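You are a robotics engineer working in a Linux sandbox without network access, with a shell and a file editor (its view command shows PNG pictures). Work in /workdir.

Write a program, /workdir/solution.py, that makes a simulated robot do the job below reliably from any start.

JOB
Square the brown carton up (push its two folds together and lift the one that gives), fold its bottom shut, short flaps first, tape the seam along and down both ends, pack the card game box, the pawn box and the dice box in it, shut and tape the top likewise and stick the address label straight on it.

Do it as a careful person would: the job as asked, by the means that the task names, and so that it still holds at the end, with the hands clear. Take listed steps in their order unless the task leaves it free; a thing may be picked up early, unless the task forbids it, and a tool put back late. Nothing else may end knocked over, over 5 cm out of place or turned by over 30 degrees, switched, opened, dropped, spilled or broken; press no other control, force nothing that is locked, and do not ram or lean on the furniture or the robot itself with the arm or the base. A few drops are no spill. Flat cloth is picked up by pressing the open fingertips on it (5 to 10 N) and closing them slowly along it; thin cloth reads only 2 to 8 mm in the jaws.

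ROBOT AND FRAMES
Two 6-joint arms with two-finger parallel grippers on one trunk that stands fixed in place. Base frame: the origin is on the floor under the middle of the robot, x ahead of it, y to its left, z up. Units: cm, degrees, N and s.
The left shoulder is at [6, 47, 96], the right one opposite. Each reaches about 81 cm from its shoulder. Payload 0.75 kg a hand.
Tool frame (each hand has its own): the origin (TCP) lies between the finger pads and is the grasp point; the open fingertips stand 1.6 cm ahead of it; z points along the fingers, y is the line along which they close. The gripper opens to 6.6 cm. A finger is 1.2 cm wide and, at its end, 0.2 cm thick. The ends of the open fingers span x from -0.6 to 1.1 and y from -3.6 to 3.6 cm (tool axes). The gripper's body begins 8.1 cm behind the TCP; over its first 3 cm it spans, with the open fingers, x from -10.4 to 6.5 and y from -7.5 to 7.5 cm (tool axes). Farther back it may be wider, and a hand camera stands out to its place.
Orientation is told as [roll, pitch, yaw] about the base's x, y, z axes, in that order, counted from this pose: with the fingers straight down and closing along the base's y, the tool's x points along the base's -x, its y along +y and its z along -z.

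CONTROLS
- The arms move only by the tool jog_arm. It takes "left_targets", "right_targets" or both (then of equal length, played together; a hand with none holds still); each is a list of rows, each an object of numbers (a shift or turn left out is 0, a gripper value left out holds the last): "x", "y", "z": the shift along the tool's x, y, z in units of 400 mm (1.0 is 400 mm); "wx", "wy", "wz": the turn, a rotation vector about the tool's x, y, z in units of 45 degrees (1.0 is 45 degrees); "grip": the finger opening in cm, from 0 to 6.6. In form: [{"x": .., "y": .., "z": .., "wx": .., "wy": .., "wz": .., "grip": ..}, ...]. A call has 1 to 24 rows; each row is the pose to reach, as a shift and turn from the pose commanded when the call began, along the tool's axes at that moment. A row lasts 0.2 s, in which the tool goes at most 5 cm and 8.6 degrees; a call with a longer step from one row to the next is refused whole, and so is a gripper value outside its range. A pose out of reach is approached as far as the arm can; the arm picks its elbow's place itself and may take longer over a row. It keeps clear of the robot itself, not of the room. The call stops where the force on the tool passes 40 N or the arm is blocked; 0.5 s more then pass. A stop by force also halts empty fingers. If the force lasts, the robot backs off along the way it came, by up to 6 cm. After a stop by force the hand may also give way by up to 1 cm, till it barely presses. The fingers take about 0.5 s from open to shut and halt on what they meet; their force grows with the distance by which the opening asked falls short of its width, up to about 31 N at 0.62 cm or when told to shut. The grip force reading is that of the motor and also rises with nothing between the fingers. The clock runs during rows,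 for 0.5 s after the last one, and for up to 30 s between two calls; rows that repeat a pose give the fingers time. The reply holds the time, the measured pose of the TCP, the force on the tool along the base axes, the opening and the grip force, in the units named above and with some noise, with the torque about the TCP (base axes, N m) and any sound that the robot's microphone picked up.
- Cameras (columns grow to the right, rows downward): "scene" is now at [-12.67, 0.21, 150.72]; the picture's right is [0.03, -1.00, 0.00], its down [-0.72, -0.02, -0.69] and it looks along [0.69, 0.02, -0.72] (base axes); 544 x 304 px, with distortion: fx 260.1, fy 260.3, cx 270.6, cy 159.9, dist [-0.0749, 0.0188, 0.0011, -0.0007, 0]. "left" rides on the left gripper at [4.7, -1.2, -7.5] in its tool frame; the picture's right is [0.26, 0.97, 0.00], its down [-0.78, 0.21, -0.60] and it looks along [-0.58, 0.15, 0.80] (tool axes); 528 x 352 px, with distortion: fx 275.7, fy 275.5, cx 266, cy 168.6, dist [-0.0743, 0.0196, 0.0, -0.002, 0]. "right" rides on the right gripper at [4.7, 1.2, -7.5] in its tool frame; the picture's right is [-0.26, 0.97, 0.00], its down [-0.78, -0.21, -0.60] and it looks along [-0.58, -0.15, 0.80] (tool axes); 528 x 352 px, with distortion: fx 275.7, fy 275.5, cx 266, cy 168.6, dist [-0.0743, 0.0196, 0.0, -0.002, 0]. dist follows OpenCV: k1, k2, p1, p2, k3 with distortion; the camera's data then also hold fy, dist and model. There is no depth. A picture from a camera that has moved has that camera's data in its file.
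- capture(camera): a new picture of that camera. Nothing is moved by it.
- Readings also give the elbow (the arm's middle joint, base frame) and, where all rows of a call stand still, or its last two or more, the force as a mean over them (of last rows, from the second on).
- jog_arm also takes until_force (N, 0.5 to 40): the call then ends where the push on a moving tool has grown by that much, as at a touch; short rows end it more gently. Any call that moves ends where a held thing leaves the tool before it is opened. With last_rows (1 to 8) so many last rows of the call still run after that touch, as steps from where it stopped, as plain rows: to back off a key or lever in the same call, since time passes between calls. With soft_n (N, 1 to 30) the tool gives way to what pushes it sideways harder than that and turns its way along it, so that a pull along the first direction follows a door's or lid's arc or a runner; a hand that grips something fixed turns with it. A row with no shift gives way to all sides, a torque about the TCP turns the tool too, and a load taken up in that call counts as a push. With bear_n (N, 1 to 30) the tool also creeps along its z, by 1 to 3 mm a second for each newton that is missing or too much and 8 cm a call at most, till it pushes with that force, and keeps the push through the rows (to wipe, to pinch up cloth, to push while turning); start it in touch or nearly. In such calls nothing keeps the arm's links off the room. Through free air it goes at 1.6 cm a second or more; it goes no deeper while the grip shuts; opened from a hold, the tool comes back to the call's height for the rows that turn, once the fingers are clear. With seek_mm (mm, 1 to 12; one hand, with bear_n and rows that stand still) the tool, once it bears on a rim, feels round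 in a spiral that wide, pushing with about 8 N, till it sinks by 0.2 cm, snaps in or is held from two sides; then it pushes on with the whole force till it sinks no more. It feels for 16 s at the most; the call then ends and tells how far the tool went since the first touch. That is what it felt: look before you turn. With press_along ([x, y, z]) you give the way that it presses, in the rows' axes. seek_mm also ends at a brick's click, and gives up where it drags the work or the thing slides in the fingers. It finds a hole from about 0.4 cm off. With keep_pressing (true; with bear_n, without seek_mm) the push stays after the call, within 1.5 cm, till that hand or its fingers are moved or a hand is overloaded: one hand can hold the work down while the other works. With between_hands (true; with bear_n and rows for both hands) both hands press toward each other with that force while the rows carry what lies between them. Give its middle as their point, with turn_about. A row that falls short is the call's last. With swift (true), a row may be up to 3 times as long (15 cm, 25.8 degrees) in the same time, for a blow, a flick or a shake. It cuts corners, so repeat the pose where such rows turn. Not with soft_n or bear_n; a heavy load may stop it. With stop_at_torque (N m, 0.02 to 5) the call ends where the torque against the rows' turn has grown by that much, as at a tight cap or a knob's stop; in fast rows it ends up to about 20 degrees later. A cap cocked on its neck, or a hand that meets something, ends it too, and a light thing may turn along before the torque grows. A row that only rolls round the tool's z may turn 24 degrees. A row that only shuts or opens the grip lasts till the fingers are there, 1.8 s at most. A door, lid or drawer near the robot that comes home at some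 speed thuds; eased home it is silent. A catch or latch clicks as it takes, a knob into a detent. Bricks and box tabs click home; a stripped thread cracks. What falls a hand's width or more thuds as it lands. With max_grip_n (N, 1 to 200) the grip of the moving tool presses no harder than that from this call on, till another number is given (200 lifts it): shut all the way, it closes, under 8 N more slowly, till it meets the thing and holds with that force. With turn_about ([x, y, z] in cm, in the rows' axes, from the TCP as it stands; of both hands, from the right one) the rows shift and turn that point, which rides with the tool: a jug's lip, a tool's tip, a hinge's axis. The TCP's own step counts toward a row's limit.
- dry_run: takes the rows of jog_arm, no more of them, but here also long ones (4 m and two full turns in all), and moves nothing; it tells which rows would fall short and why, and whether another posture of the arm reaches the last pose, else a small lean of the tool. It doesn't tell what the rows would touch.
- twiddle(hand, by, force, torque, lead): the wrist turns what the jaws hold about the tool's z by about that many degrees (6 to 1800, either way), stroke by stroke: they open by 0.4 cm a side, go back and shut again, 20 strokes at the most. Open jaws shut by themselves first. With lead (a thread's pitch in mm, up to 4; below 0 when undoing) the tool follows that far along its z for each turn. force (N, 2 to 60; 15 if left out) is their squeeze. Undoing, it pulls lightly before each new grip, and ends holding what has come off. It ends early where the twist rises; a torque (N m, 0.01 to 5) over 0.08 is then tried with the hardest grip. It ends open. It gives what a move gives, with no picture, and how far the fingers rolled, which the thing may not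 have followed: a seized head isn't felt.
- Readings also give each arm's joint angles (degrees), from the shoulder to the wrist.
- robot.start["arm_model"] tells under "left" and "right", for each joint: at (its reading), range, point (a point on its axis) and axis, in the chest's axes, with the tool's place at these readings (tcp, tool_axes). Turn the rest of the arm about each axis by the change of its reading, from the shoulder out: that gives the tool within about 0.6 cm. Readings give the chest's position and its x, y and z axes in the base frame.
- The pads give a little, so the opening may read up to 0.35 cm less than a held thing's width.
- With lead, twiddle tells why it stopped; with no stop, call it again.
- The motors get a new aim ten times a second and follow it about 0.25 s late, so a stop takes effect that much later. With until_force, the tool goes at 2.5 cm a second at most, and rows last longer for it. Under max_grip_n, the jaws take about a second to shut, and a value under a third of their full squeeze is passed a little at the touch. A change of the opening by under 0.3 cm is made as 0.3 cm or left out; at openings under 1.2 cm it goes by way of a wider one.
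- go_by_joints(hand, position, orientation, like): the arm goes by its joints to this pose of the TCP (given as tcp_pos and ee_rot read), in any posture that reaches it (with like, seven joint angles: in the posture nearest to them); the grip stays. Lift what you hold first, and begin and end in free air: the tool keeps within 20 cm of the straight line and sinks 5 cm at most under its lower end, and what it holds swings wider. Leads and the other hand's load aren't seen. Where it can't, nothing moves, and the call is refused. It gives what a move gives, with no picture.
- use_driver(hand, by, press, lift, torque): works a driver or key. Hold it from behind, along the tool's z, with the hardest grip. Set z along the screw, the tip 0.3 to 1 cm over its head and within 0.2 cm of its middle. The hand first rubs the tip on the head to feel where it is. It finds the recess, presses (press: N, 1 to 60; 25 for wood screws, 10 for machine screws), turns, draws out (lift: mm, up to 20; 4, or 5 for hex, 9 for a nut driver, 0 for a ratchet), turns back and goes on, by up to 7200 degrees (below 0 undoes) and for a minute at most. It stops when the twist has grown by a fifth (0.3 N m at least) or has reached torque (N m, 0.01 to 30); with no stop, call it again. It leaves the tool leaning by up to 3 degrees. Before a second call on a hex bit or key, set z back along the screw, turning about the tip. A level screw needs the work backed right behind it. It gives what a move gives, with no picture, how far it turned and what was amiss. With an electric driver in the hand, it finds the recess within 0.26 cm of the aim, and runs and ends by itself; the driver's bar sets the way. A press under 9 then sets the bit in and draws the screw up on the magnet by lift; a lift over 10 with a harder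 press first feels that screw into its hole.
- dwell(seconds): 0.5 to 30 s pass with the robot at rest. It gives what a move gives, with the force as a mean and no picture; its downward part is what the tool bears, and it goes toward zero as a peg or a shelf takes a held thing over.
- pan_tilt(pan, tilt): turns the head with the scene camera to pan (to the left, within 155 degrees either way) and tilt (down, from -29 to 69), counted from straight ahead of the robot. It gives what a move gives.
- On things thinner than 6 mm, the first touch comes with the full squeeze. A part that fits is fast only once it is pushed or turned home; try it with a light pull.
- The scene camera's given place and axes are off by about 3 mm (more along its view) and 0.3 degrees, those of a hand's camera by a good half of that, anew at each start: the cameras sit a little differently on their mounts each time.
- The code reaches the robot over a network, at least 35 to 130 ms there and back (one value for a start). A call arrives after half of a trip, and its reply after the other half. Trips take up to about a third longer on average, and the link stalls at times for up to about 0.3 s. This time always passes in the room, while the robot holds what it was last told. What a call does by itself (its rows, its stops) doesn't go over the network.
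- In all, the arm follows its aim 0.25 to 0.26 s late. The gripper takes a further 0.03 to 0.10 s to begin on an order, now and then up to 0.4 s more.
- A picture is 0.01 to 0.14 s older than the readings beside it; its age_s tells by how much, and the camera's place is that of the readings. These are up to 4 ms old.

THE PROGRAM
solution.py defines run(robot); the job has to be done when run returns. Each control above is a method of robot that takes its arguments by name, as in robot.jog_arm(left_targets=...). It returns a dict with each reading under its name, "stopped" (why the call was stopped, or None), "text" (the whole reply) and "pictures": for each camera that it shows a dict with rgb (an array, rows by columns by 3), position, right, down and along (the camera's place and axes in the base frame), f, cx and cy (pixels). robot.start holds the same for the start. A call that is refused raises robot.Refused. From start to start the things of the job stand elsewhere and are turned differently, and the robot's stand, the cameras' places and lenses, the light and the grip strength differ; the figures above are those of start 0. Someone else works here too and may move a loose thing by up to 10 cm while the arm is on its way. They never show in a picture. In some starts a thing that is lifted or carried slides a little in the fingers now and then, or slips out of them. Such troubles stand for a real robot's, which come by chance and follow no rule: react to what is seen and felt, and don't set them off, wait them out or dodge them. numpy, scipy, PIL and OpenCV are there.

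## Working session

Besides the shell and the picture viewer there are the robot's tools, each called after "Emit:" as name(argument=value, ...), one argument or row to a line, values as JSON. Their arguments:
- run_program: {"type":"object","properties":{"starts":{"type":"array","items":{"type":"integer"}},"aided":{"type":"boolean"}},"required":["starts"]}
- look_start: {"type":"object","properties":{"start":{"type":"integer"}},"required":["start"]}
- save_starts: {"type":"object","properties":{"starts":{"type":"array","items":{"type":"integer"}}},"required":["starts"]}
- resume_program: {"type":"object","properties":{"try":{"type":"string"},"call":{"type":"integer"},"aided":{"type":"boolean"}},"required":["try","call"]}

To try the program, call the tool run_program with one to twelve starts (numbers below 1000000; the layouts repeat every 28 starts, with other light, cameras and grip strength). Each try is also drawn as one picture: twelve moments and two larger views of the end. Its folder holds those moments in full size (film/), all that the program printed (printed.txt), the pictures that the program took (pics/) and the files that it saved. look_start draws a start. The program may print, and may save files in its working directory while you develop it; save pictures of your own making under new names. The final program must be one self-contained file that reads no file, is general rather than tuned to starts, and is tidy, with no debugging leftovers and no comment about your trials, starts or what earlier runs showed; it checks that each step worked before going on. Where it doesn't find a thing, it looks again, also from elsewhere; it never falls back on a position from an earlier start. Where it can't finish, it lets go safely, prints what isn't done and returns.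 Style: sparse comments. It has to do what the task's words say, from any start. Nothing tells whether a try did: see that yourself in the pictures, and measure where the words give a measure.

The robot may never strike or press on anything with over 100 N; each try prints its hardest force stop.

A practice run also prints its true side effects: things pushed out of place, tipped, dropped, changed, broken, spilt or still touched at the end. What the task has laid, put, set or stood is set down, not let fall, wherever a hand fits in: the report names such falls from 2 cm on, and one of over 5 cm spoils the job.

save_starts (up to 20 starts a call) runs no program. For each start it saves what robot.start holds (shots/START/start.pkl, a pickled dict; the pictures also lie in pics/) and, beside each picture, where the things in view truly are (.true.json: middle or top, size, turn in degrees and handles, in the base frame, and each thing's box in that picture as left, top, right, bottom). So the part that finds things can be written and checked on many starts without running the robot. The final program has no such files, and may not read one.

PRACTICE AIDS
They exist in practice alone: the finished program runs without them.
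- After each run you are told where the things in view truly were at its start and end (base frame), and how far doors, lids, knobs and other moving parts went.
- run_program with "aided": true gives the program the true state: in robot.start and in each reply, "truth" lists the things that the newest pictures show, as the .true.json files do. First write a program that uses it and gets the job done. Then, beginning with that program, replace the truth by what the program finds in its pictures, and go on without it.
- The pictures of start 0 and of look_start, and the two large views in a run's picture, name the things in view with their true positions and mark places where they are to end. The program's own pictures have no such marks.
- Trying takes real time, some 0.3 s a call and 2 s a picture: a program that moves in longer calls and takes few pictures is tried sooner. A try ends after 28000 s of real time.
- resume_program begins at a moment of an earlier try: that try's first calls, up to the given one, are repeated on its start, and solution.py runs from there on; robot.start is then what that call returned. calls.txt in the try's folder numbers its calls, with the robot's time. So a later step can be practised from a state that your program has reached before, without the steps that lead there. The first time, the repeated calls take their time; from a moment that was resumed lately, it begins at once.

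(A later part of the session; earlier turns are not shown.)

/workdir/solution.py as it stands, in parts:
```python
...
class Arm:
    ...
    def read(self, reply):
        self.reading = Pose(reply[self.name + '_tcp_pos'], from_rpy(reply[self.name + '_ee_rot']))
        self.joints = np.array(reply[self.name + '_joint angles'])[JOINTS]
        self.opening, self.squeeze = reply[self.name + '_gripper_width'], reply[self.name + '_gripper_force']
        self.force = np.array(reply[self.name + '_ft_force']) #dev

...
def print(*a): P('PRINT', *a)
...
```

Emit:
run_program(
  starts=[119,120,124,126,128,153,231,284,271,253,149,207],
  aided=true,
)

```text
start 119: the program ran to its end; ended at 974 s after 581 calls; force stops 0; side effects: none; picture: runs/104_start119/film.png
truly, at the start (base frame, cm): brown carton middle [45.6, -5.2, 76.1], turned -84.0 degrees; card game box middle [30.2, 16.4, 77.0], turned 118.0 degrees; brown carton inside top [41.1, -5.6, 84.2], turned -84.0 degrees; pawn box middle [55.9, 10.7, 77.4], turned -96.0 degrees; dice box middle [30.1, 27.5, 76.9], turned -127.0 degrees; address label middle [53.9, 23.3, 83.4], turned -84.0 degrees; label feeder middle [56.4, 23.5, 79.6], turned -84.0 degrees; brown carton left bottom flap middle [36.6, -3.0, 76.7], turned to 0.0 degrees (shut 90.0, open 0.0); brown carton front bottom flap middle [36.5, -6.0, 76.1], turned to 0.0 degrees (shut 90.0, open 0.0); brown carton left wall middle [45.3, -2.2, 76.7], turned to 2.0 degrees (shut 90.0, open 0.0); brown carton back bottom flap middle [38.0, -22.0, 77.0], turned to 0.0 degrees (shut 90.0, open 0.0); packing board middle [48.3, -12.9, 75.4], turned -84.0 degrees; brown carton back wall middle [47.1, -21.1, 77.0], turned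 to 178.0 degrees (shut 90.0, open 0.0); brown carton left top flap middle [54.0, -1.3, 76.7], turned to 0.0 degrees (shut 90.0, open 0.0); brown carton front top flap middle [54.7, -4.3, 76.1], turned to 0.0 degrees (shut 90.0, open 0.0); brown carton back top flap middle [56.2, -20.2, 77.0], turned to 0.0 degrees (shut 90.0, open 0.0)
truly, at the end (base frame, cm): brown carton middle [39.0, -20.2, 81.1], turned 147.0 degrees; address label middle [45.8, -10.2, 86.4], turned -123.0 degrees; blue tape gun middle [52.0, -44.5, 78.8], turned 15.0 degrees
truly, parts that move: brown carton left bottom flap turns from 90 (shut) to 0 (open) degrees: 0 at the start, 0 to 157.5 on the way, 89.7 at the end; brown carton front bottom flap turns from 90 (shut) to 0 (open) degrees: 0 at the start, 0 to 90.4 on the way, 90 at the end; brown carton left wall turns from 90 (shut) to 0 (open) degrees: 2 at the start, 2 to 135 on the way, 92.1 at the end; brown carton back bottom flap turns from 90 (shut) to 0 (open) degrees: 0 at the start, -2.4 to 90.4 on the way, 90 at the end; brown carton back wall turns from 90 (shut) to 0 (open) degrees: 178 at the start, 45 to 178 on the way, 87.9 at the end; brown carton left top flap turns from 90 (shut) to 0 (open) degrees: 0 at the start, 0 to 156.7 on the way, 95.1 at the end; brown carton front top flap turns from 90 (shut) to 0 (open) degrees: 0 at the start, -4.1 to 90.4 on the way, 90.2 at the end; brown carton back top flap turns from 90 (shut) to 0 (open) degrees: 0 at the start, -2.5 to 90.4 on the way, 90.4 at the end

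start 120: the program ran to its end; ended at 981 s after 574 calls; force stops 0; side effects: none; picture: runs/104_start120/film.png
truly, at the start (base frame, cm): card game box middle [39.5, 8.6, 77.0], turned 160.0 degrees; brown carton inside top [42.7, -9.7, 84.2], turned -94.0 degrees; pawn box middle [45.2, 25.8, 77.4], turned 166.0 degrees; dice box middle [33.2, 22.2, 76.9], turned -98.0 degrees; address label middle [59.9, 16.7, 83.4], turned -94.0 degrees; brown carton left bottom flap middle [38.6, -6.4, 76.7], turned to 0.0 degrees (shut 90.0, open 0.0); brown carton front bottom flap middle [38.0, -9.4, 76.1], turned to 0.0 degrees (shut 90.0, open 0.0); brown carton left wall middle [47.3, -7.0, 76.7], turned to 2.0 degrees (shut 90.0, open 0.0); packing board middle [48.6, -18.1, 75.4], turned -94.0 degrees; brown carton back bottom flap middle [37.0, -25.4, 77.0], turned to 0.0 degrees (shut 90.0, open 0.0); brown carton back wall middle [46.1, -26.0, 77.0], turned to 178.0 degrees (shut 90.0, open 0.0); brown carton left top flap middle [56.0, -7.6, 76.7], turned to 0.0 degrees (shut 90.0, open 0.0); brown carton front top flap middle [56.2, -10.6, 76.1], turned to 0.0 degrees (shut 90.0, open 0.0); brown carton back top flap middle [55.2, -26.6, 77.0], turned to 0.0 degrees (shut 90.0, open 0.0); label feeder middle [62.5, 16.5, 79.6], turned -94.0 degrees; blue tape gun middle [45.9, -49.6, 78.8], turned 6.0 degrees
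truly, at the end (base frame, cm): brown carton middle [37.0, -21.0, 81.1], turned 144.0 degrees; address label middle [44.2, -11.7, 86.4], turned -124.0 degrees; blue tape gun middle [46.9, -49.7, 78.8], turned 7.0 degrees; brown carton front top flap middle [39.3, -17.7, 86.2], turned to 90.3 degrees (shut 90.0, open 0.0)
truly, parts that move: brown carton left bottom flap turns from 90 (shut) to 0 (open) degrees: 0 at the start, 0 to 158.1 on the way, 89.8 at the end; brown carton front bottom flap turns from 90 (shut) to 0 (open) degrees: 0 at the start, 0 to 90.4 on the way, 90.1 at the end; brown carton left wall turns from 90 (shut) to 0 (open) degrees: 2 at the start, 2 to 135 on the way, 92.1 at the end; brown carton back bottom flap turns from 90 (shut) to 0 (open) degrees: 0 at the start, -2.5 to 90.4 on the way, 90.1 at the end; brown carton back wall turns from 90 (shut) to 0 (open) degrees: 178 at the start, 45 to 178 on the way, 87.9 at the end; brown carton left top flap turns from 90 (shut) to 0 (open) degrees: 0 at the start, 0 to 157.8 on the way, 95.8 at the end; brown carton front top flap turns from 90 (shut) to 0 (open) degrees: 0 at the start, -4.7 to 90.4 on the way, 90.3 at the end; brown carton back top flap turns from 90 (shut) to 0 (open) degrees: 0 at the start, -1.7 to 90.4 on the way, 90.4 at the end

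start 124: the program ran to its end; ended at 966 s after 587 calls; force stops 0; side effects: none; picture: runs/104_start124/film.png
truly, at the start (base frame, cm): brown carton middle [49.2, -1.8, 76.1], turned -100.0 degrees; card game box middle [39.0, 18.5, 77.0], turned 134.0 degrees; brown carton inside top [44.8, -1.0, 84.2], turned -100.0 degrees; pawn box middle [62.6, 11.6, 77.4], turned 72.0 degrees; dice box middle [42.9, 33.7, 76.9], turned 110.0 degrees; address label middle [64.7, 23.4, 83.4], turned -100.0 degrees; brown carton back bottom flap middle [37.4, -16.0, 77.0], turned to 0.0 degrees (shut 90.0, open 0.0); label feeder middle [67.3, 23.0, 79.6], turned -100.0 degrees; brown carton front bottom flap middle [40.2, -0.2, 76.1], turned to 0.0 degrees (shut 90.0, open 0.0); brown carton left bottom flap middle [41.1, 2.7, 76.7], turned to 0.0 degrees (shut 90.0, open 0.0); brown carton back wall middle [46.4, -17.6, 77.0], turned to 178.0 degrees (shut 90.0, open 0.0); brown carton left wall middle [49.7, 1.2, 76.7], turned to 2.0 degrees (shut 90.0, open 0.0); packing board middle [49.8, -10.0, 75.4], turned -100.0 degrees; brown carton back top flap middle [55.4, -19.1, 77.0], turned to 0.0 degrees (shut 90.0, open 0.0); brown carton left top flap middle [58.3, -0.3, 76.7], turned to 0.0 degrees (shut 90.0, open 0.0); brown carton front top flap middle [58.2, -3.4, 76.1], turned to 0.0 degrees (shut 90.0, open 0.0)
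truly, at the end (base frame, cm): brown carton middle [37.9, -20.5, 81.1], turned 149.0 degrees; address label middle [44.1, -10.6, 86.4], turned -120.0 degrees; blue tape gun middle [45.4, -41.3, 78.8], turned -2.0 degrees; brown carton front top flap middle [40.0, -17.0, 86.2], turned to 90.2 degrees (shut 90.0, open 0.0)
truly, parts that move: brown carton back bottom flap turns from 90 (shut) to 0 (open) degrees: 0 at the start, -2.3 to 90.5 on the way, 90.1 at the end; brown carton front bottom flap turns from 90 (shut) to 0 (open) degrees: 0 at the start, 0 to 90.4 on the way, 90 at the end; brown carton left bottom flap turns from 90 (shut) to 0 (open) degrees: 0 at the start, 0 to 158.3 on the way, 89.8 at the end; brown carton back wall turns from 90 (shut) to 0 (open) degrees: 178 at the start, 45 to 178 on the way, 87.9 at the end; brown carton left wall turns from 90 (shut) to 0 (open) degrees: 2 at the start, 2 to 135 on the way, 92.1 at the end; brown carton back top flap turns from 90 (shut) to 0 (open) degrees: 0 at the start, -0.4 to 90.4 on the way, 90.4 at the end; brown carton left top flap turns from 90 (shut) to 0 (open) degrees: 0 at the start, 0 to 155.9 on the way, 94.7 at the end; brown carton front top flap turns from 90 (shut) to 0 (open) degrees: 0 at the start, -4.3 to 90.4 on the way, 90.2 at the end

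start 126: the program ran to its end; ended at 933 s after 560 calls; force stops 0; side effects: none; picture: runs/104_start126/film.png
truly, at the start (base frame, cm): card game box middle [38.0, 4.1, 77.0], turned -23.0 degrees; brown carton inside top [42.5, -14.4, 84.2], turned -97.0 degrees; pawn box middle [54.1, 0.4, 77.4], turned 136.0 degrees; dice box middle [32.2, 16.8, 76.9], turned 32.0 degrees; address label middle [58.3, 11.8, 83.4], turned -97.0 degrees; brown carton back wall middle [45.0, -30.8, 77.0], turned to 178.0 degrees (shut 90.0, open 0.0); brown carton back bottom flap middle [35.9, -29.7, 77.0], turned to 0.0 degrees (shut 90.0, open 0.0); brown carton back top flap middle [54.0, -31.9, 77.0], turned to 0.0 degrees (shut 90.0, open 0.0); packing board middle [45.1, -22.4, 75.4], turned -97.0 degrees; brown carton left wall middle [47.2, -11.9, 76.7], turned to 2.0 degrees (shut 90.0, open 0.0); brown carton front bottom flap middle [37.8, -13.8, 76.1], turned to 0.0 degrees (shut 90.0, open 0.0); brown carton front top flap middle [56.0, -16.0, 76.1], turned to 0.0 degrees (shut 90.0, open 0.0); brown carton left bottom flap middle [38.6, -10.9, 76.7], turned to 0.0 degrees (shut 90.0, open 0.0); brown carton left top flap middle [55.9, -13.0, 76.7], turned to 0.0 degrees (shut 90.0, open 0.0); blue tape gun middle [40.7, -53.7, 78.8], turned 3.0 degrees; label feeder middle [60.8, 11.5, 79.6], turned -97.0 degrees
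truly, at the end (base frame, cm): brown carton middle [37.9, -19.8, 81.1], turned 145.0 degrees; address label middle [45.0, -9.7, 86.4], turned -124.0 degrees; blue tape gun middle [42.3, -54.0, 78.8], turned 3.0 degrees
truly, parts that move: brown carton back wall turns from 90 (shut) to 0 (open) degrees: 178 at the start, 45 to 178 on the way, 87.9 at the end; brown carton back bottom flap turns from 90 (shut) to 0 (open) degrees: 0 at the start, -2.2 to 90.4 on the way, 90 at the end; brown carton back top flap turns from 90 (shut) to 0 (open) degrees: 0 at the start, -1.5 to 90.4 on the way, 90.3 at the end; brown carton left wall turns from 90 (shut) to 0 (open) degrees: 2 at the start, 2 to 135 on the way, 92.1 at the end; brown carton front bottom flap turns from 90 (shut) to 0 (open) degrees: 0 at the start, 0 to 90.4 on the way, 90 at the end; brown carton front top flap turns from 90 (shut) to 0 (open) degrees: 0 at the start, -4.1 to 90.5 on the way, 90.3 at the end; brown carton left bottom flap turns from 90 (shut) to 0 (open) degrees: 0 at the start, 0 to 157.4 on the way, 89.8 at the end; brown carton left top flap turns from 90 (shut) to 0 (open) degrees: 0 at the start, 0 to 156.9 on the way, 92 at the end

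start 128: the program ran to its end; ended at 984 s after 569 calls; force stops 0; side effects: none; picture: runs/104_start128/film.png
truly, at the start (base frame, cm): brown carton middle [46.7, -4.0, 76.1], turned -85.0 degrees; card game box middle [30.7, 20.9, 77.0], turned -25.0 degrees; brown carton inside top [42.3, -4.4, 84.2], turned -85.0 degrees; pawn box middle [44.0, 22.4, 77.4], turned -165.0 degrees; dice box middle [35.4, 32.2, 76.7], turned 123.0 degrees; address label middle [55.2, 24.3, 83.4], turned -85.0 degrees; brown carton left bottom flap middle [37.7, -1.8, 76.7], turned to 0.0 degrees (shut 90.0, open 0.0); brown carton front bottom flap middle [37.6, -4.8, 76.1], turned to 0.0 degrees (shut 90.0, open 0.0); brown carton left wall middle [46.4, -1.0, 76.7], turned to 2.0 degrees (shut 90.0, open 0.0); brown carton back bottom flap middle [39.0, -20.8, 77.0], turned to 0.0 degrees (shut 90.0, open 0.0); packing board middle [49.4, -11.8, 75.4], turned -85.0 degrees; brown carton back wall middle [48.1, -20.0, 77.0], turned to 178.0 degrees (shut 90.0, open 0.0); brown carton left top flap middle [55.1, -0.3, 76.7], turned to 0.0 degrees (shut 90.0, open 0.0); brown carton front top flap middle [55.8, -3.2, 76.1], turned to 0.0 degrees (shut 90.0, open 0.0); label feeder middle [57.8, 24.6, 79.6], turned -85.0 degrees; brown carton back top flap middle [57.2, -19.1, 77.0], turned to 0.0 degrees (shut 90.0, open 0.0)
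truly, at the end (base frame, cm): brown carton middle [39.0, -20.1, 81.1], turned 145.0 degrees; address label middle [46.3, -10.5, 86.4], turned -124.0 degrees; blue tape gun middle [52.2, -43.4, 78.8], turned 18.0 degrees
truly, parts that move: brown carton left bottom flap turns from 90 (shut) to 0 (open) degrees: 0 at the start, 0 to 155.7 on the way, 89.7 at the end; brown carton front bottom flap turns from 90 (shut) to 0 (open) degrees: 0 at the start, 0 to 90.4 on the way, 90 at the end; brown carton left wall turns from 90 (shut) to 0 (open) degrees: 2 at the start, 2 to 135 on the way, 92.1 at the end; brown carton back bottom flap turns from 90 (shut) to 0 (open) degrees: 0 at the start, -2.5 to 90.4 on the way, 90 at the end; brown carton back wall turns from 90 (shut) to 0 (open) degrees: 178 at the start, 45 to 178 on the way, 87.9 at the end; brown carton left top flap turns from 90 (shut) to 0 (open) degrees: 0 at the start, 0 to 154.6 on the way, 93.8 at the end; brown carton front top flap turns from 90 (shut) to 0 (open) degrees: 0 at the start, -4.5 to 90.4 on the way, 90.3 at the end; brown carton back top flap turns from 90 (shut) to 0 (open) degrees: 0 at the start, -2.4 to 90.4 on the way, 90.4 at the end

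start 153: the program ran to its end; ended at 1039 s after 607 calls; force stops 0; side effects: none; picture: runs/104_start153/film.png
truly, at the start (base frame, cm): card game box middle [38.4, 13.9, 77.0], turned -151.0 degrees; brown carton inside top [43.1, -5.4, 84.2], turned -101.0 degrees; pawn box middle [51.8, 14.3, 77.4], turned -88.0 degrees; dice box middle [43.5, 24.8, 76.9], turned 152.0 degrees; address label middle [63.3, 18.8, 83.4], turned -101.0 degrees; brown carton back bottom flap middle [35.5, -20.3, 77.0], turned to 0.0 degrees (shut 90.0, open 0.0); brown carton front bottom flap middle [38.5, -4.6, 76.1], turned to 0.0 degrees (shut 90.0, open 0.0); brown carton left bottom flap middle [39.4, -1.7, 76.7], turned to 0.0 degrees (shut 90.0, open 0.0); brown carton back wall middle [44.5, -22.0, 77.0], turned to 178.0 degrees (shut 90.0, open 0.0); packing board middle [47.9, -14.5, 75.4], turned -101.0 degrees; brown carton left wall middle [48.0, -3.3, 76.7], turned to 2.0 degrees (shut 90.0, open 0.0); brown carton back top flap middle [53.5, -23.6, 77.0], turned to 0.0 degrees (shut 90.0, open 0.0); brown carton front top flap middle [56.4, -7.9, 76.1], turned to 0.0 degrees (shut 90.0, open 0.0); brown carton left top flap middle [56.6, -4.9, 76.7], turned to 0.0 degrees (shut 90.0, open 0.0); blue tape gun middle [41.6, -45.4, 78.8], turned -1.0 degrees; label feeder middle [65.9, 18.3, 79.6], turned -101.0 degrees
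truly, at the end (base frame, cm): brown carton middle [38.1, -19.4, 81.1], turned 145.0 degrees; address label middle [45.3, -10.0, 86.4], turned -124.0 degrees; blue tape gun middle [42.1, -44.9, 78.8], turned 5.0 degrees
truly, parts that move: brown carton back bottom flap turns from 90 (shut) to 0 (open) degrees: 0 at the start, -2.3 to 90.5 on the way, 90.1 at the end; brown carton front bottom flap turns from 90 (shut) to 0 (open) degrees: 0 at the start, 0 to 90.4 on the way, 90.1 at the end; brown carton left bottom flap turns from 90 (shut) to 0 (open) degrees: 0 at the start, 0 to 159 on the way, 89.8 at the end; brown carton back wall turns from 90 (shut) to 0 (open) degrees: 178 at the start, 45 to 178 on the way, 87.9 at the end; brown carton left wall turns from 90 (shut) to 0 (open) degrees: 2 at the start, 2 to 135 on the way, 92.1 at the end; brown carton back top flap turns from 90 (shut) to 0 (open) degrees: 0 at the start, -2.4 to 90.4 on the way, 90.4 at the end; brown carton front top flap turns from 90 (shut) to 0 (open) degrees: 0 at the start, -4.6 to 90.5 on the way, 90.3 at the end; brown carton left top flap turns from 90 (shut) to 0 (open) degrees: 0 at the start, 0 to 156.7 on the way, 95.1 at the end

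start 231: the program ran to its end; ended at 999 s after 603 calls; force stops 0; side effects: none; picture: runs/104_start231/film.png
truly, at the start (base frame, cm): brown carton middle [45.6, -5.2, 76.1], turned -84.0 degrees; card game box middle [30.2, 16.4, 77.0], turned 118.0 degrees; brown carton inside top [41.1, -5.6, 84.2], turned -84.0 degrees; pawn box middle [55.9, 10.7, 77.4], turned -96.0 degrees; dice box middle [30.1, 27.5, 76.9], turned -127.0 degrees; address label middle [53.9, 23.3, 83.4], turned -84.0 degrees; label feeder middle [56.4, 23.5, 79.6], turned -84.0 degrees; brown carton left bottom flap middle [36.6, -3.0, 76.7], turned to 0.0 degrees (shut 90.0, open 0.0); brown carton front bottom flap middle [36.5, -6.0, 76.1], turned to 0.0 degrees (shut 90.0, open 0.0); brown carton left wall middle [45.3, -2.2, 76.7], turned to 2.0 degrees (shut 90.0, open 0.0); brown carton back bottom flap middle [38.0, -22.0, 77.0], turned to 0.0 degrees (shut 90.0, open 0.0); packing board middle [48.3, -12.9, 75.4], turned -84.0 degrees; brown carton back wall middle [47.1, -21.1, 77.0], turned to 178.0 degrees (shut 90.0, open 0.0); brown carton left top flap middle [54.0, -1.3, 76.7], turned to 0.0 degrees (shut 90.0, open 0.0); brown carton front top flap middle [54.7, -4.3, 76.1], turned to 0.0 degrees (shut 90.0, open 0.0); brown carton back top flap middle [56.2, -20.2, 77.0], turned to 0.0 degrees (shut 90.0, open 0.0)
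truly, at the end (base frame, cm): brown carton middle [38.7, -19.3, 81.2], turned 145.0 degrees; address label middle [46.1, -9.3, 86.5], turned -124.0 degrees; blue tape gun middle [51.8, -44.3, 78.8], turned 16.0 degrees
truly, parts that move: brown carton left bottom flap turns from 90 (shut) to 0 (open) degrees: 0 at the start, 0 to 159.3 on the way, 89.8 at the end; brown carton front bottom flap turns from 90 (shut) to 0 (open) degrees: 0 at the start, 0 to 90.4 on the way, 90 at the end; brown carton left wall turns from 90 (shut) to 0 (open) degrees: 2 at the start, 2 to 135 on the way, 92.1 at the end; brown carton back bottom flap turns from 90 (shut) to 0 (open) degrees: 0 at the start, -2.2 to 90.5 on the way, 90 at the end; brown carton back wall turns from 90 (shut) to 0 (open) degrees: 178 at the start, 45 to 178 on the way, 87.9 at the end; brown carton left top flap turns from 90 (shut) to 0 (open) degrees: 0 at the start, 0 to 154.9 on the way, 93.9 at the end; brown carton front top flap turns from 90 (shut) to 0 (open) degrees: 0 at the start, -4.2 to 90.4 on the way, 90.3 at the end; brown carton back top flap turns from 90 (shut) to 0 (open) degrees: 0 at the start, -2.4 to 90.4 on the way, 90.4 at the end

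start 284: the program ran to its end; ended at 1047 s after 615 calls; force stops 0; side effects: none; picture: runs/104_start284/film.png
truly, at the start (base frame, cm): card game box middle [26.3, 18.7, 77.0], turned 16.0 degrees; brown carton inside top [38.2, 0.1, 84.2], turned -86.0 degrees; pawn box middle [42.5, 17.9, 77.4], turned -83.0 degrees; dice box middle [30.6, 28.6, 76.9], turned 96.0 degrees; address label middle [51.8, 28.5, 83.4], turned -86.0 degrees; brown carton left bottom flap middle [33.7, 2.8, 76.7], turned to 0.0 degrees (shut 90.0, open 0.0); brown carton front bottom flap middle [33.5, -0.2, 76.1], turned to 0.0 degrees (shut 90.0, open 0.0); label feeder middle [54.4, 28.7, 79.6], turned -86.0 degrees; brown carton back bottom flap middle [34.5, -16.2, 77.0], turned to 0.0 degrees (shut 90.0, open 0.0); brown carton left wall middle [42.4, 3.4, 76.7], turned to 2.0 degrees (shut 90.0, open 0.0); brown carton back wall middle [43.6, -15.6, 77.0], turned to 178.0 degrees (shut 90.0, open 0.0); packing board middle [45.1, -7.5, 75.4], turned -86.0 degrees; brown carton left top flap middle [51.1, 3.9, 76.7], turned to 0.0 degrees (shut 90.0, open 0.0); brown carton front top flap middle [51.7, 1.0, 76.1], turned to 0.0 degrees (shut 90.0, open 0.0); brown carton back top flap middle [52.8, -15.0, 77.0], turned to 0.0 degrees (shut 90.0, open 0.0); mug middle [77.2, 32.5, 79.8], turned 92.0 degrees
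truly, at the end (base frame, cm): brown carton middle [38.5, -20.1, 81.1], turned 147.0 degrees; address label middle [45.5, -10.1, 86.4], turned -122.0 degrees; blue tape gun middle [46.1, -39.1, 78.8], turned 13.0 degrees
truly, parts that move: brown carton left bottom flap turns from 90 (shut) to 0 (open) degrees: 0 at the start, 0 to 160.3 on the way, 89.8 at the end; brown carton front bottom flap turns from 90 (shut) to 0 (open) degrees: 0 at the start, 0 to 90.5 on the way, 90.1 at the end; brown carton back bottom flap turns from 90 (shut) to 0 (open) degrees: 0 at the start, -2.5 to 90.5 on the way, 90.1 at the end; brown carton left wall turns from 90 (shut) to 0 (open) degrees: 2 at the start, 2 to 135 on the way, 92.1 at the end; brown carton back wall turns from 90 (shut) to 0 (open) degrees: 178 at the start, 45 to 178 on the way, 87.9 at the end; brown carton left top flap turns from 90 (shut) to 0 (open) degrees: 0 at the start, 0 to 156.4 on the way, 94.9 at the end; brown carton front top flap turns from 90 (shut) to 0 (open) degrees: 0 at the start, -4.6 to 90.4 on the way, 90.3 at the end; brown carton back top flap turns from 90 (shut) to 0 (open) degrees: 0 at the start, -1.8 to 90.4 on the way, 90.4 at the end

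start 271: the program ran to its end; ended at 1082 s after 706 calls; force stops 0; side effects: none; picture: runs/104_start271/film.png
truly, at the start (base frame, cm): brown carton middle [48.1, -0.5, 76.1], turned -91.0 degrees; card game box middle [37.9, 17.2, 77.0], turned -88.0 degrees; brown carton inside top [43.6, -0.4, 84.2], turned -91.0 degrees; pawn box middle [49.5, 28.4, 77.4], turned -63.0 degrees; dice box middle [35.3, 30.3, 76.9], turned 22.0 degrees; address label middle [59.6, 26.7, 83.4], turned -91.0 degrees; brown carton front bottom flap middle [38.9, -0.3, 76.1], turned to 0.0 degrees (shut 90.0, open 0.0); brown carton left bottom flap middle [39.4, 2.7, 76.7], turned to 0.0 degrees (shut 90.0, open 0.0); brown carton back bottom flap middle [38.6, -16.3, 77.0], turned to 0.0 degrees (shut 90.0, open 0.0); brown carton left wall middle [48.1, 2.5, 76.7], turned to 2.0 degrees (shut 90.0, open 0.0); packing board middle [49.9, -8.6, 75.4], turned -91.0 degrees; brown carton back wall middle [47.7, -16.5, 77.0], turned to 178.0 degrees (shut 90.0, open 0.0); brown carton left top flap middle [56.9, 2.3, 76.7], turned to 0.0 degrees (shut 90.0, open 0.0); brown carton front top flap middle [57.2, -0.7, 76.1], turned to 0.0 degrees (shut 90.0, open 0.0); brown carton back top flap middle [56.9, -16.7, 77.0], turned to 0.0 degrees (shut 90.0, open 0.0); label feeder middle [62.2, 26.7, 79.6], turned -91.0 degrees
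truly, at the end (base frame, cm): brown carton middle [38.1, -19.9, 81.1], turned 145.0 degrees; address label middle [44.8, -10.1, 86.4], turned -125.0 degrees; blue tape gun middle [50.2, -39.8, 78.8], turned 4.0 degrees; brown carton front top flap middle [40.5, -16.6, 86.2], turned to 90.3 degrees (shut 90.0, open 0.0)
truly, parts that move: brown carton front bottom flap turns from 90 (shut) to 0 (open) degrees: 0 at the start, 0 to 90.4 on the way, 90 at the end; brown carton left bottom flap turns from 90 (shut) to 0 (open) degrees: 0 at the start, 0 to 159.3 on the way, 89.8 at the end; brown carton back bottom flap turns from 90 (shut) to 0 (open) degrees: 0 at the start, -2.6 to 90.5 on the way, 90.1 at the end; brown carton left wall turns from 90 (shut) to 0 (open) degrees: 2 at the start, 2 to 135 on the way, 92.1 at the end; brown carton back wall turns from 90 (shut) to 0 (open) degrees: 178 at the start, 45 to 178 on the way, 87.9 at the end; brown carton left top flap turns from 90 (shut) to 0 (open) degrees: 0 at the start, 0 to 158 on the way, 95.9 at the end; brown carton front top flap turns from 90 (shut) to 0 (open) degrees: 0 at the start, -4.3 to 90.4 on the way, 90.3 at the end; brown carton back top flap turns from 90 (shut) to 0 (open) degrees: 0 at the start, -2.4 to 90.4 on the way, 90.4 at the end

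start 253: the program ran to its end; ended at 906 s after 545 calls; force stops 0; side effects: none; picture: runs/104_start253/film.png
truly, at the start (base frame, cm): card game box middle [38.9, 5.6, 77.0], turned -77.0 degrees; brown carton inside top [44.1, -12.8, 84.2], turned -104.0 degrees; pawn box middle [52.5, 20.9, 77.4], turned 122.0 degrees; dice box middle [47.3, 14.3, 76.9], turned -101.0 degrees; address label middle [65.8, 10.1, 83.4], turned -104.0 degrees; brown carton back bottom flap middle [35.7, -27.1, 77.0], turned to 0.0 degrees (shut 90.0, open 0.0); brown carton front bottom flap middle [39.6, -11.6, 76.1], turned to 0.0 degrees (shut 90.0, open 0.0); brown carton back wall middle [44.5, -29.4, 77.0], turned to 178.0 degrees (shut 90.0, open 0.0); brown carton left bottom flap middle [40.7, -8.8, 76.7], turned to 0.0 degrees (shut 90.0, open 0.0); packing board middle [48.4, -22.1, 75.4], turned -104.0 degrees; brown carton left wall middle [49.2, -10.9, 76.7], turned to 2.0 degrees (shut 90.0, open 0.0); brown carton back top flap middle [53.4, -31.6, 77.0], turned to 0.0 degrees (shut 90.0, open 0.0); brown carton front top flap middle [57.3, -16.1, 76.1], turned to 0.0 degrees (shut 90.0, open 0.0); brown carton left top flap middle [57.7, -13.1, 76.7], turned to 0.0 degrees (shut 90.0, open 0.0); blue tape gun middle [40.1, -52.6, 78.8], turned -4.0 degrees; label feeder middle [68.4, 9.5, 79.6], turned -104.0 degrees
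truly, at the end (base frame, cm): brown carton middle [38.9, -19.7, 81.1], turned 147.0 degrees; address label middle [45.6, -9.6, 86.4], turned -123.0 degrees; blue tape gun middle [41.3, -53.0, 78.8], turned -3.0 degrees; brown carton front top flap middle [41.1, -16.3, 86.2], turned to 90.3 degrees (shut 90.0, open 0.0)
truly, parts that move: brown carton back bottom flap turns from 90 (shut) to 0 (open) degrees: 0 at the start, -2.4 to 90.5 on the way, 90 at the end; brown carton front bottom flap turns from 90 (shut) to 0 (open) degrees: 0 at the start, 0 to 90.5 on the way, 90 at the end; brown carton back wall turns from 90 (shut) to 0 (open) degrees: 178 at the start, 45 to 178 on the way, 88 at the end; brown carton left bottom flap turns from 90 (shut) to 0 (open) degrees: 0 at the start, 0 to 159.8 on the way, 89.8 at the end; brown carton left wall turns from 90 (shut) to 0 (open) degrees: 2 at the start, 2 to 135 on the way, 92 at the end; brown carton back top flap turns from 90 (shut) to 0 (open) degrees: 0 at the start, -2.3 to 90.4 on the way, 90.4 at the end; brown carton front top flap turns from 90 (shut) to 0 (open) degrees: 0 at the start, -4.1 to 90.5 on the way, 90.3 at the end; brown carton left top flap turns from 90 (shut) to 0 (open) degrees: 0 at the start, 0 to 157.9 on the way, 95.8 at the end

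start 149: the program ran to its end; ended at 977 s after 567 calls; force stops 0; side effects: none; picture: runs/104_start149/film.png
truly, at the start (base frame, cm): brown carton middle [45.6, -16.4, 76.1], turned -94.0 degrees; card game box middle [34.3, 7.2, 77.0], turned 110.0 degrees; brown carton inside top [41.2, -16.0, 84.2], turned -94.0 degrees; pawn box middle [45.5, 5.0, 77.4], turned 143.0 degrees; dice box middle [39.0, 15.5, 76.9], turned -76.0 degrees; address label middle [58.7, 10.2, 83.4], turned -94.0 degrees; brown carton left bottom flap middle [37.1, -12.7, 76.7], turned to 0.0 degrees (shut 90.0, open 0.0); brown carton front bottom flap middle [36.5, -15.7, 76.1], turned to 0.0 degrees (shut 90.0, open 0.0); brown carton left wall middle [45.9, -13.4, 76.7], turned to 2.0 degrees (shut 90.0, open 0.0); label feeder middle [61.3, 10.0, 79.6], turned -94.0 degrees; brown carton back bottom flap middle [35.3, -31.6, 77.0], turned to 0.0 degrees (shut 90.0, open 0.0); packing board middle [47.0, -24.5, 75.4], turned -94.0 degrees; brown carton left top flap middle [54.6, -14.0, 76.7], turned to 0.0 degrees (shut 90.0, open 0.0); brown carton back wall middle [44.4, -32.3, 77.0], turned to 178.0 degrees (shut 90.0, open 0.0); brown carton front top flap middle [54.7, -17.1, 76.1], turned to 0.0 degrees (shut 90.0, open 0.0)
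truly, at the end (base frame, cm): brown carton middle [37.8, -18.9, 81.1], turned 147.0 degrees; address label middle [44.6, -8.8, 86.4], turned -122.0 degrees; blue tape gun middle [44.4, -56.1, 78.8], turned 6.0 degrees
truly, parts that move: brown carton left bottom flap turns from 90 (shut) to 0 (open) degrees: 0 at the start, 0 to 158.5 on the way, 89.8 at the end; brown carton front bottom flap turns from 90 (shut) to 0 (open) degrees: 0 at the start, 0 to 90.4 on the way, 90.1 at the end; brown carton left wall turns from 90 (shut) to 0 (open) degrees: 2 at the start, 2 to 135 on the way, 92.1 at the end; brown carton back bottom flap turns from 90 (shut) to 0 (open) degrees: 0 at the start, -2.5 to 90.5 on the way, 90.1 at the end; brown carton left top flap turns from 90 (shut) to 0 (open) degrees: 0 at the start, 0 to 159.5 on the way, 94.9 at the end; brown carton back wall turns from 90 (shut) to 0 (open) degrees: 178 at the start, 45 to 178 on the way, 87.9 at the end; brown carton front top flap turns from 90 (shut) to 0 (open) degrees: 0 at the start, -4.9 to 90.4 on the way, 90.3 at the end; brown carton back top flap turns from 90 (shut) to 0 (open) degrees: 0 at the start, -2.4 to 90.4 on the way, 90.4 at the end

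start 207: the program ran to its end; ended at 952 s after 578 calls; force stops 0; side effects: none; picture: runs/104_start207/film.png
truly, at the start (base frame, cm): card game box middle [35.1, 3.6, 77.0], turned -93.0 degrees; brown carton inside top [39.2, -14.5, 84.2], turned -96.0 degrees; pawn box middle [48.6, -0.7, 77.4], turned 92.0 degrees; dice box middle [33.7, 21.3, 76.9], turned -85.0 degrees; address label middle [57.6, 11.1, 83.4], turned -96.0 degrees; brown carton left bottom flap middle [35.3, -11.0, 76.7], turned to 0.0 degrees (shut 90.0, open 0.0); brown carton front bottom flap middle [34.5, -13.9, 76.1], turned to 0.0 degrees (shut 90.0, open 0.0); brown carton back bottom flap middle [32.7, -29.8, 77.0], turned to 0.0 degrees (shut 90.0, open 0.0); brown carton left wall middle [43.9, -12.0, 76.7], turned to 2.0 degrees (shut 90.0, open 0.0); brown carton back wall middle [41.8, -30.9, 77.0], turned to 178.0 degrees (shut 90.0, open 0.0); packing board middle [44.7, -23.1, 75.4], turned -96.0 degrees; brown carton left top flap middle [52.6, -13.0, 76.7], turned to 0.0 degrees (shut 90.0, open 0.0); brown carton front top flap middle [52.7, -16.0, 76.1], turned to 0.0 degrees (shut 90.0, open 0.0); brown carton back top flap middle [50.9, -31.9, 77.0], turned to 0.0 degrees (shut 90.0, open 0.0); label feeder middle [60.2, 10.8, 79.6], turned -96.0 degrees
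truly, at the end (base frame, cm): brown carton middle [37.8, -20.3, 81.1], turned 146.0 degrees; address label middle [44.6, -10.5, 86.4], turned -123.0 degrees; blue tape gun middle [42.1, -54.8, 78.8], turned 2.0 degrees; brown carton front top flap middle [40.1, -16.9, 86.2], turned to 90.3 degrees (shut 90.0, open 0.0)
truly, parts that move: brown carton left bottom flap turns from 90 (shut) to 0 (open) degrees: 0 at the start, 0 to 157.4 on the way, 89.8 at the end; brown carton front bottom flap turns from 90 (shut) to 0 (open) degrees: 0 at the start, 0 to 90.4 on the way, 90.1 at the end; brown carton back bottom flap turns from 90 (shut) to 0 (open) degrees: 0 at the start, -2.6 to 90.5 on the way, 90.1 at the end; brown carton left wall turns from 90 (shut) to 0 (open) degrees: 2 at the start, 2 to 135 on the way, 92.1 at the end; brown carton back wall turns from 90 (shut) to 0 (open) degrees: 178 at the start, 45 to 178 on the way, 87.9 at the end; brown carton left top flap turns from 90 (shut) to 0 (open) degrees: 0 at the start, 0 to 154.1 on the way, 93.4 at the end; brown carton front top flap turns from 90 (shut) to 0 (open) degrees: 0 at the start, -4.3 to 90.4 on the way, 90.3 at the end; brown carton back top flap turns from 90 (shut) to 0 (open) degrees: 0 at the start, -1.8 to 90.4 on the way, 90.3 at the end
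```

```bash
cd /workdir; ./lqq 104 | cut -c1-220; ./knocks 104; cat tapes
```

```text
runs/104_start119
[15] surprises [5.53 2.23 0.35 0.19 0.69 0.16] [0.36 0.69]
[18] see tape gun q0.91 err [0.5 0.2] 1 
[62] see [42.7 -14.4 89] yaw -57.4 th 93.3 [35 35 0 0] q0.83 err [-0.4 -0.2] 3.0 th+2 [-4 -2 -1 -0]
[73] see [43 -14.5 89] yaw -58.0 th 92.4 [63 60 0 0] q0.96 err [-0 -0.3] 2.5 th+1 [-2 -6 -1 -0]
[572] ALL DONE
runs/104_start120
[15] surprises [1.96 0.91 0.2 0.59 0.31 0.61] [0.32 0.65]
[18] see label q1.00 err [0.5 0.1] 0 
[569] ALL DONE
runs/104_start124
[15] surprises [3.6 1.93 0.16 0.18 0.36 0.59] [0.36 0.65]
[18] see label q1.00 err [0.7 0.3] 0 
[45] see [46.8 -17 84.3] yaw 82.5 z [0.99 -0.13 0] th 87.1 [0 0 0 0] q0.97 err [-0.1 0.2] 2.5 th-3 [0 0 0 0]
[579] ALL DONE
runs/104_start126
[15] surprises [3.76 6.48 0.35 0.24 0.31 0.21] [0.29 0.6]
[18] see tape gun q0.94 err [-0.1 -0.7] -1 
[18] see pawn box q0.98 err [0.5 0.2] -2 
[262] pawn box relay right [34 3 75.9] 85.0 [0 -30 -0] [-0.5 0 2.29]
[555] ALL DONE
runs/104_start128
[15] surprises [2.88 3.9 0.25 0.11 0.51 0.11] [0.36 0.76]
[18] see label q1.00 err [0.2 -0.5] 0 
[18] see card game box q0.98 err [0.6 -0.4] 0 
[18] see pawn box q0.98 err [0.8 -0.3] -2 
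[18] see dice box q0.96 err [0.5 -0.5] -1 
[62] see [43 -13.8 89] yaw -57.8 th 92.6 [35 35 0 0] q0.82 err [0.3 -0.3] 2.7 th+3 [2 -3 -1 -0]
[73] see [42.9 -14 89] yaw -57.8 th 92.4 [66 63 0 0] q0.94 err [0.1 -0.4] 2.6 th+3 [0 -3 -1 -0]
[379] see [43.2 -14.5 81.2] yaw -57.0 th 92.4 [35 35 0 0] q0.72 err [0.2 -0.2] 2.5 th+0 [6 3 1 -0]
[565] ALL DONE
runs/104_start149
[15] surprises [2.2 3.66 0.31 0.6 0.17 0.29] [0.29 0.61]
[62] see [40.7 -13.6 89] yaw -57.1 th 95.0 [35 35 0 0] q0.82 err [-0.4 0.1] 2.9 th+3 [-0 -6 -0 0]
[562] ALL DONE
runs/104_start153
[15] surprises [3.27 2.57 0.41 0.27 0.41 0.4] [0.33 0.76]
[18] see pawn box q0.96 err [0.7 -0.1] -2 
[22] see [45.4 -14.2 77.2] yaw 77.0 z [0.97 -0.22 0] th 6.7 [0 0 0 0] q0.99 err [-0.7 -0] -2.6 th+5 [0 0 0 0]
[288] PRINT the pawn box has moved; trying again
[343] inside 707
[598] ALL DONE
runs/104_start207
[15] surprises [2.56 3.35 0.18 0.61 0.41 0.4] [0.29 0.56]
[18] see tape gun q0.93 err [0.2 -0.8] -2 
[123] see tape gun q0.91 err [0.3 -0.8] -2 
[127] see tape gun q0.91 err [0.3 -0.8] -2 
[263] pawn box relay right [34 3 75.9] 25.0 [0 -30 -0] [-0.5 0 2.29]
[288] PRINT the pawn box has moved; trying again
[571] ALL DONE
runs/104_start231
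[15] surprises [5.59 2.23 0.25 0.3 0.33 0.47] [0.37 0.69]
[62] see [42.4 -13.2 89] yaw -57.1 th 93.9 [35 35 0 0] q0.84 err [-0.2 0] 2.7 th+2 [-4 -4 -0 -0]
[341] PRINT the dice box has moved; trying again
[599] ALL DONE
runs/104_start253
[15] surprises [1.1 4.62 0.3 0.76 0.2 0.1] [0.28 0.57]
[62] see [42.3 -13.6 89] yaw -57.4 th 91.4 [35 35 0 0] q0.85 err [-0.4 0.1] 3.2 th+2 [-6 -2 -0 -0]
[304] inside 714
[545] ALL DONE
runs/104_start271
[15] surprises [6.9 1.04 0.27 0.14 0.41 0.13] [0.33 0.63]
[18] see tape gun q0.90 err [0.3 0.6] 1 
[18] see pawn box q0.94 err [0.2 -0.5] -5 
[73] see [42.7 -13.9 89] yaw -58.2 th 92.4 [66 63 0 0] q0.98 err [-0.1 -0.2] 2.6 th+2 [0 -2 -1 0]
[84] see [42.5 -13.9 89] yaw -58.2 th 92.4 [94 63 0 0] q0.95 err [-0.1 -0.2] 2.5 th+2 [-3 -2 -1 0]
[236] PRINT the card game box slipped out of the fingers; trying again
[245] inside 0
[247] inside 0
[282] PRINT the card game box slipped out of the fingers; trying again
[293] inside 0
[295] inside 0
[324] inside 0
[326] inside 0
[384] PRINT the pawn box slipped out of the fingers; trying again
[393] inside 0
[395] inside 0
[397] see pawn box q0.96 err [0.3 -0.4] -4 
[564] see tape gun q0.90 err [0.4 0.6] 1 (old)
[567] see tape gun q0.92 err [0.4 0.5] 2 
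[698] ALL DONE
runs/104_start284
[15] surprises [3.96 4.17 0.39 0.51 0.74 0.19] [0.41 0.59]
[224] see [43.1 -17.1 81.2] yaw -91.3 th 92.4 [0 0 0 0] q0.99 err [0 -0.6] -2.5 th+0 [0 0 -1 0]
[289] PRINT the pawn box slipped out of the fingers; trying again
[298] inside 0
[300] inside 0
[468] see tape gun q0.91 err [0.1 -0.5] -1 
[472] see tape gun q0.89 err [-0 -0.5] -1 
[520] PRINT the tape gun slipped out of the fingers
[529] see tape gun q0.82 err [0.3 0.6] 1 
[607] ALL DONE
104_start284 23 pawn box [0.1 0.5 0. ] set_up insist square_up
#!/usr/bin/env python3
# tapes run... : scene crops after each taping -> tmp/m.png
from lib import *
tiles = []
for run in sys.argv[1:]:
    d = load(run)
    for n in [e['n'] for e in d['log'] if e['call'] == 'capture' and e['fn'][-4:-2] == ['seal', 'see_carton']]:
        j, cam = snap(run, n); c = cam.project(j.carton.rim.p - 4 * Z); k = 2.3; size = 280
        im = cv2.warpAffine(cam.image, np.c_[np.eye(2) * k, size / 2 - k * c], (size, size), flags=cv2.INTER_CUBIC)
        im = (255 * (im.clip(0, 255) / 255) ** 0.7).astype(np.uint8); cv2.putText(im, f'{run}:{n}', (3, 14), 0, 0.5, (255, 255, 0), 1); tiles.append(im)
    load.cache_clear()
sheet(tiles, min(6, len(tiles)))
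```

```bash
cd /workdir && ./tapes $(ls runs | grep ^104_) && cat final && ./final && wc solution.py && grep -n "#dev\|SPY\|truth\|open(\|pickle\| P(" solution.py; python3 -m pyflakes solution.py 2>&1 | head; awk 'length>130' solution.py | wc -l
```

```text
#!/bin/bash
# builds the self-contained solution
cd /workdir; cat src/[1-8]*.py | grep -v '#dev$' > solution.py; python3 -m py_compile solution.py; wc -l solution.py; cp solution.py old/final_$(date +%d_%H%M).py
2036 solution.py
  2036  12324 101229 solution.py
python3.13: No module named pyflakes
0
```

View /workdir/tmp/m.png

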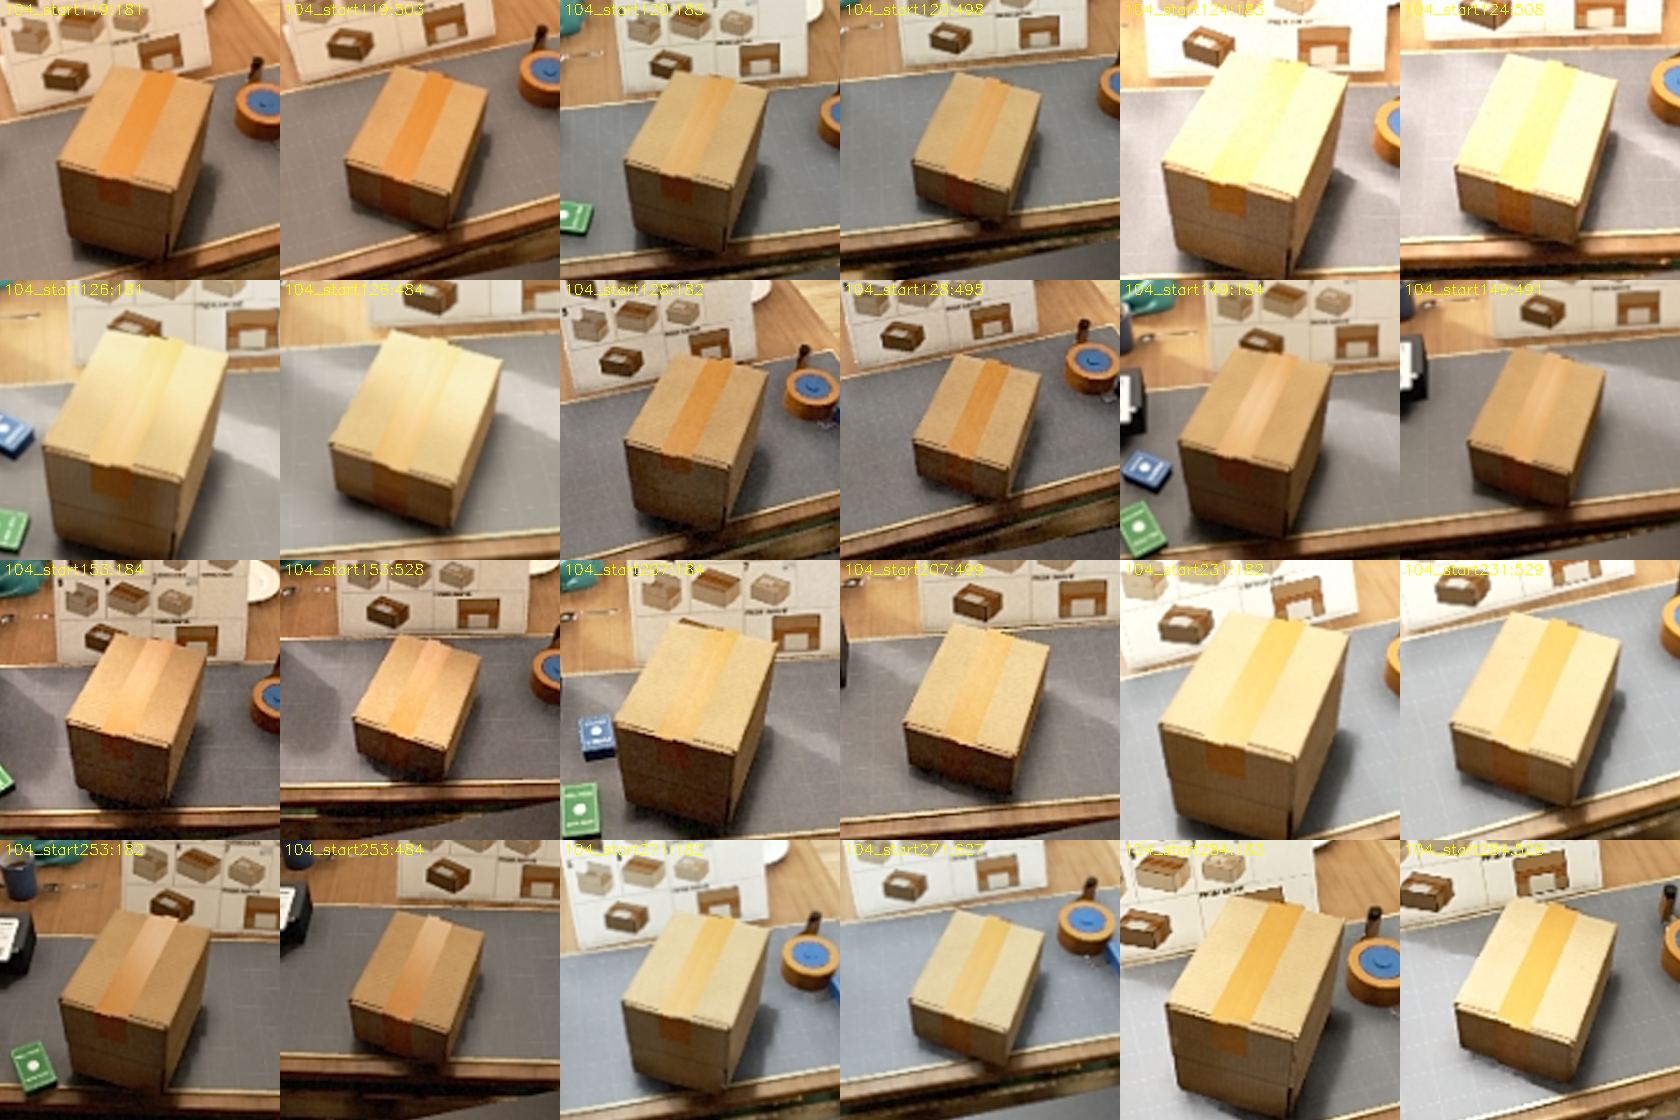

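```bash
cd /workdir; cat > flakes.py <<'E'
import ast, builtins, symtable, re, collections
src=open('/workdir/solution.py').read(); top=symtable.symtable(src,'s','exec'); G={s.get_name() for s in top.get_symbols() if s.is_assigned() or s.is_imported() or s.is_namespace()}
def walk(t):
    for s in t.get_symbols():
        if s.is_global() and s.is_referenced() and s.get_name() not in G and not hasattr(builtins,s.get_name()): print('undefined',s.get_name(),'in',t.get_name())
    for c in t.get_children(): walk(c)
walk(top); tree=ast.parse(src); words=collections.Counter(re.findall(r'\w+',src))
print('unused',[n for n in G|{f.name for f in ast.walk(tree) if isinstance(f,ast.FunctionDef)} if words[n]<2])
for f in ast.walk(tree):
    if isinstance(f,ast.FunctionDef):
        st={n.id for n in ast.walk(f) if isinstance(n,ast.Name) and isinstance(n.ctx,ast.Store)}|{a.arg for a in f.args.args}; ld={n.id for n in ast.walk(f) if isinstance(n,ast.Name) and isinstance(n.ctx,ast.Load)}
        if st-ld-{'_','self'}: print('unused local',f.name,st-ld-{'_','self'})
A=collections.defaultdict(set)
for n in ast.walk(tree):
    if isinstance(n,ast.Attribute): A[n.attr].add(type(n.ctx).__name__)
print('attributes only stored',[a for a,c in A.items() if c=={'Store'}])
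E
python3 flakes.py
```

```text
unused ['__matmul__']
attributes only stored []
```

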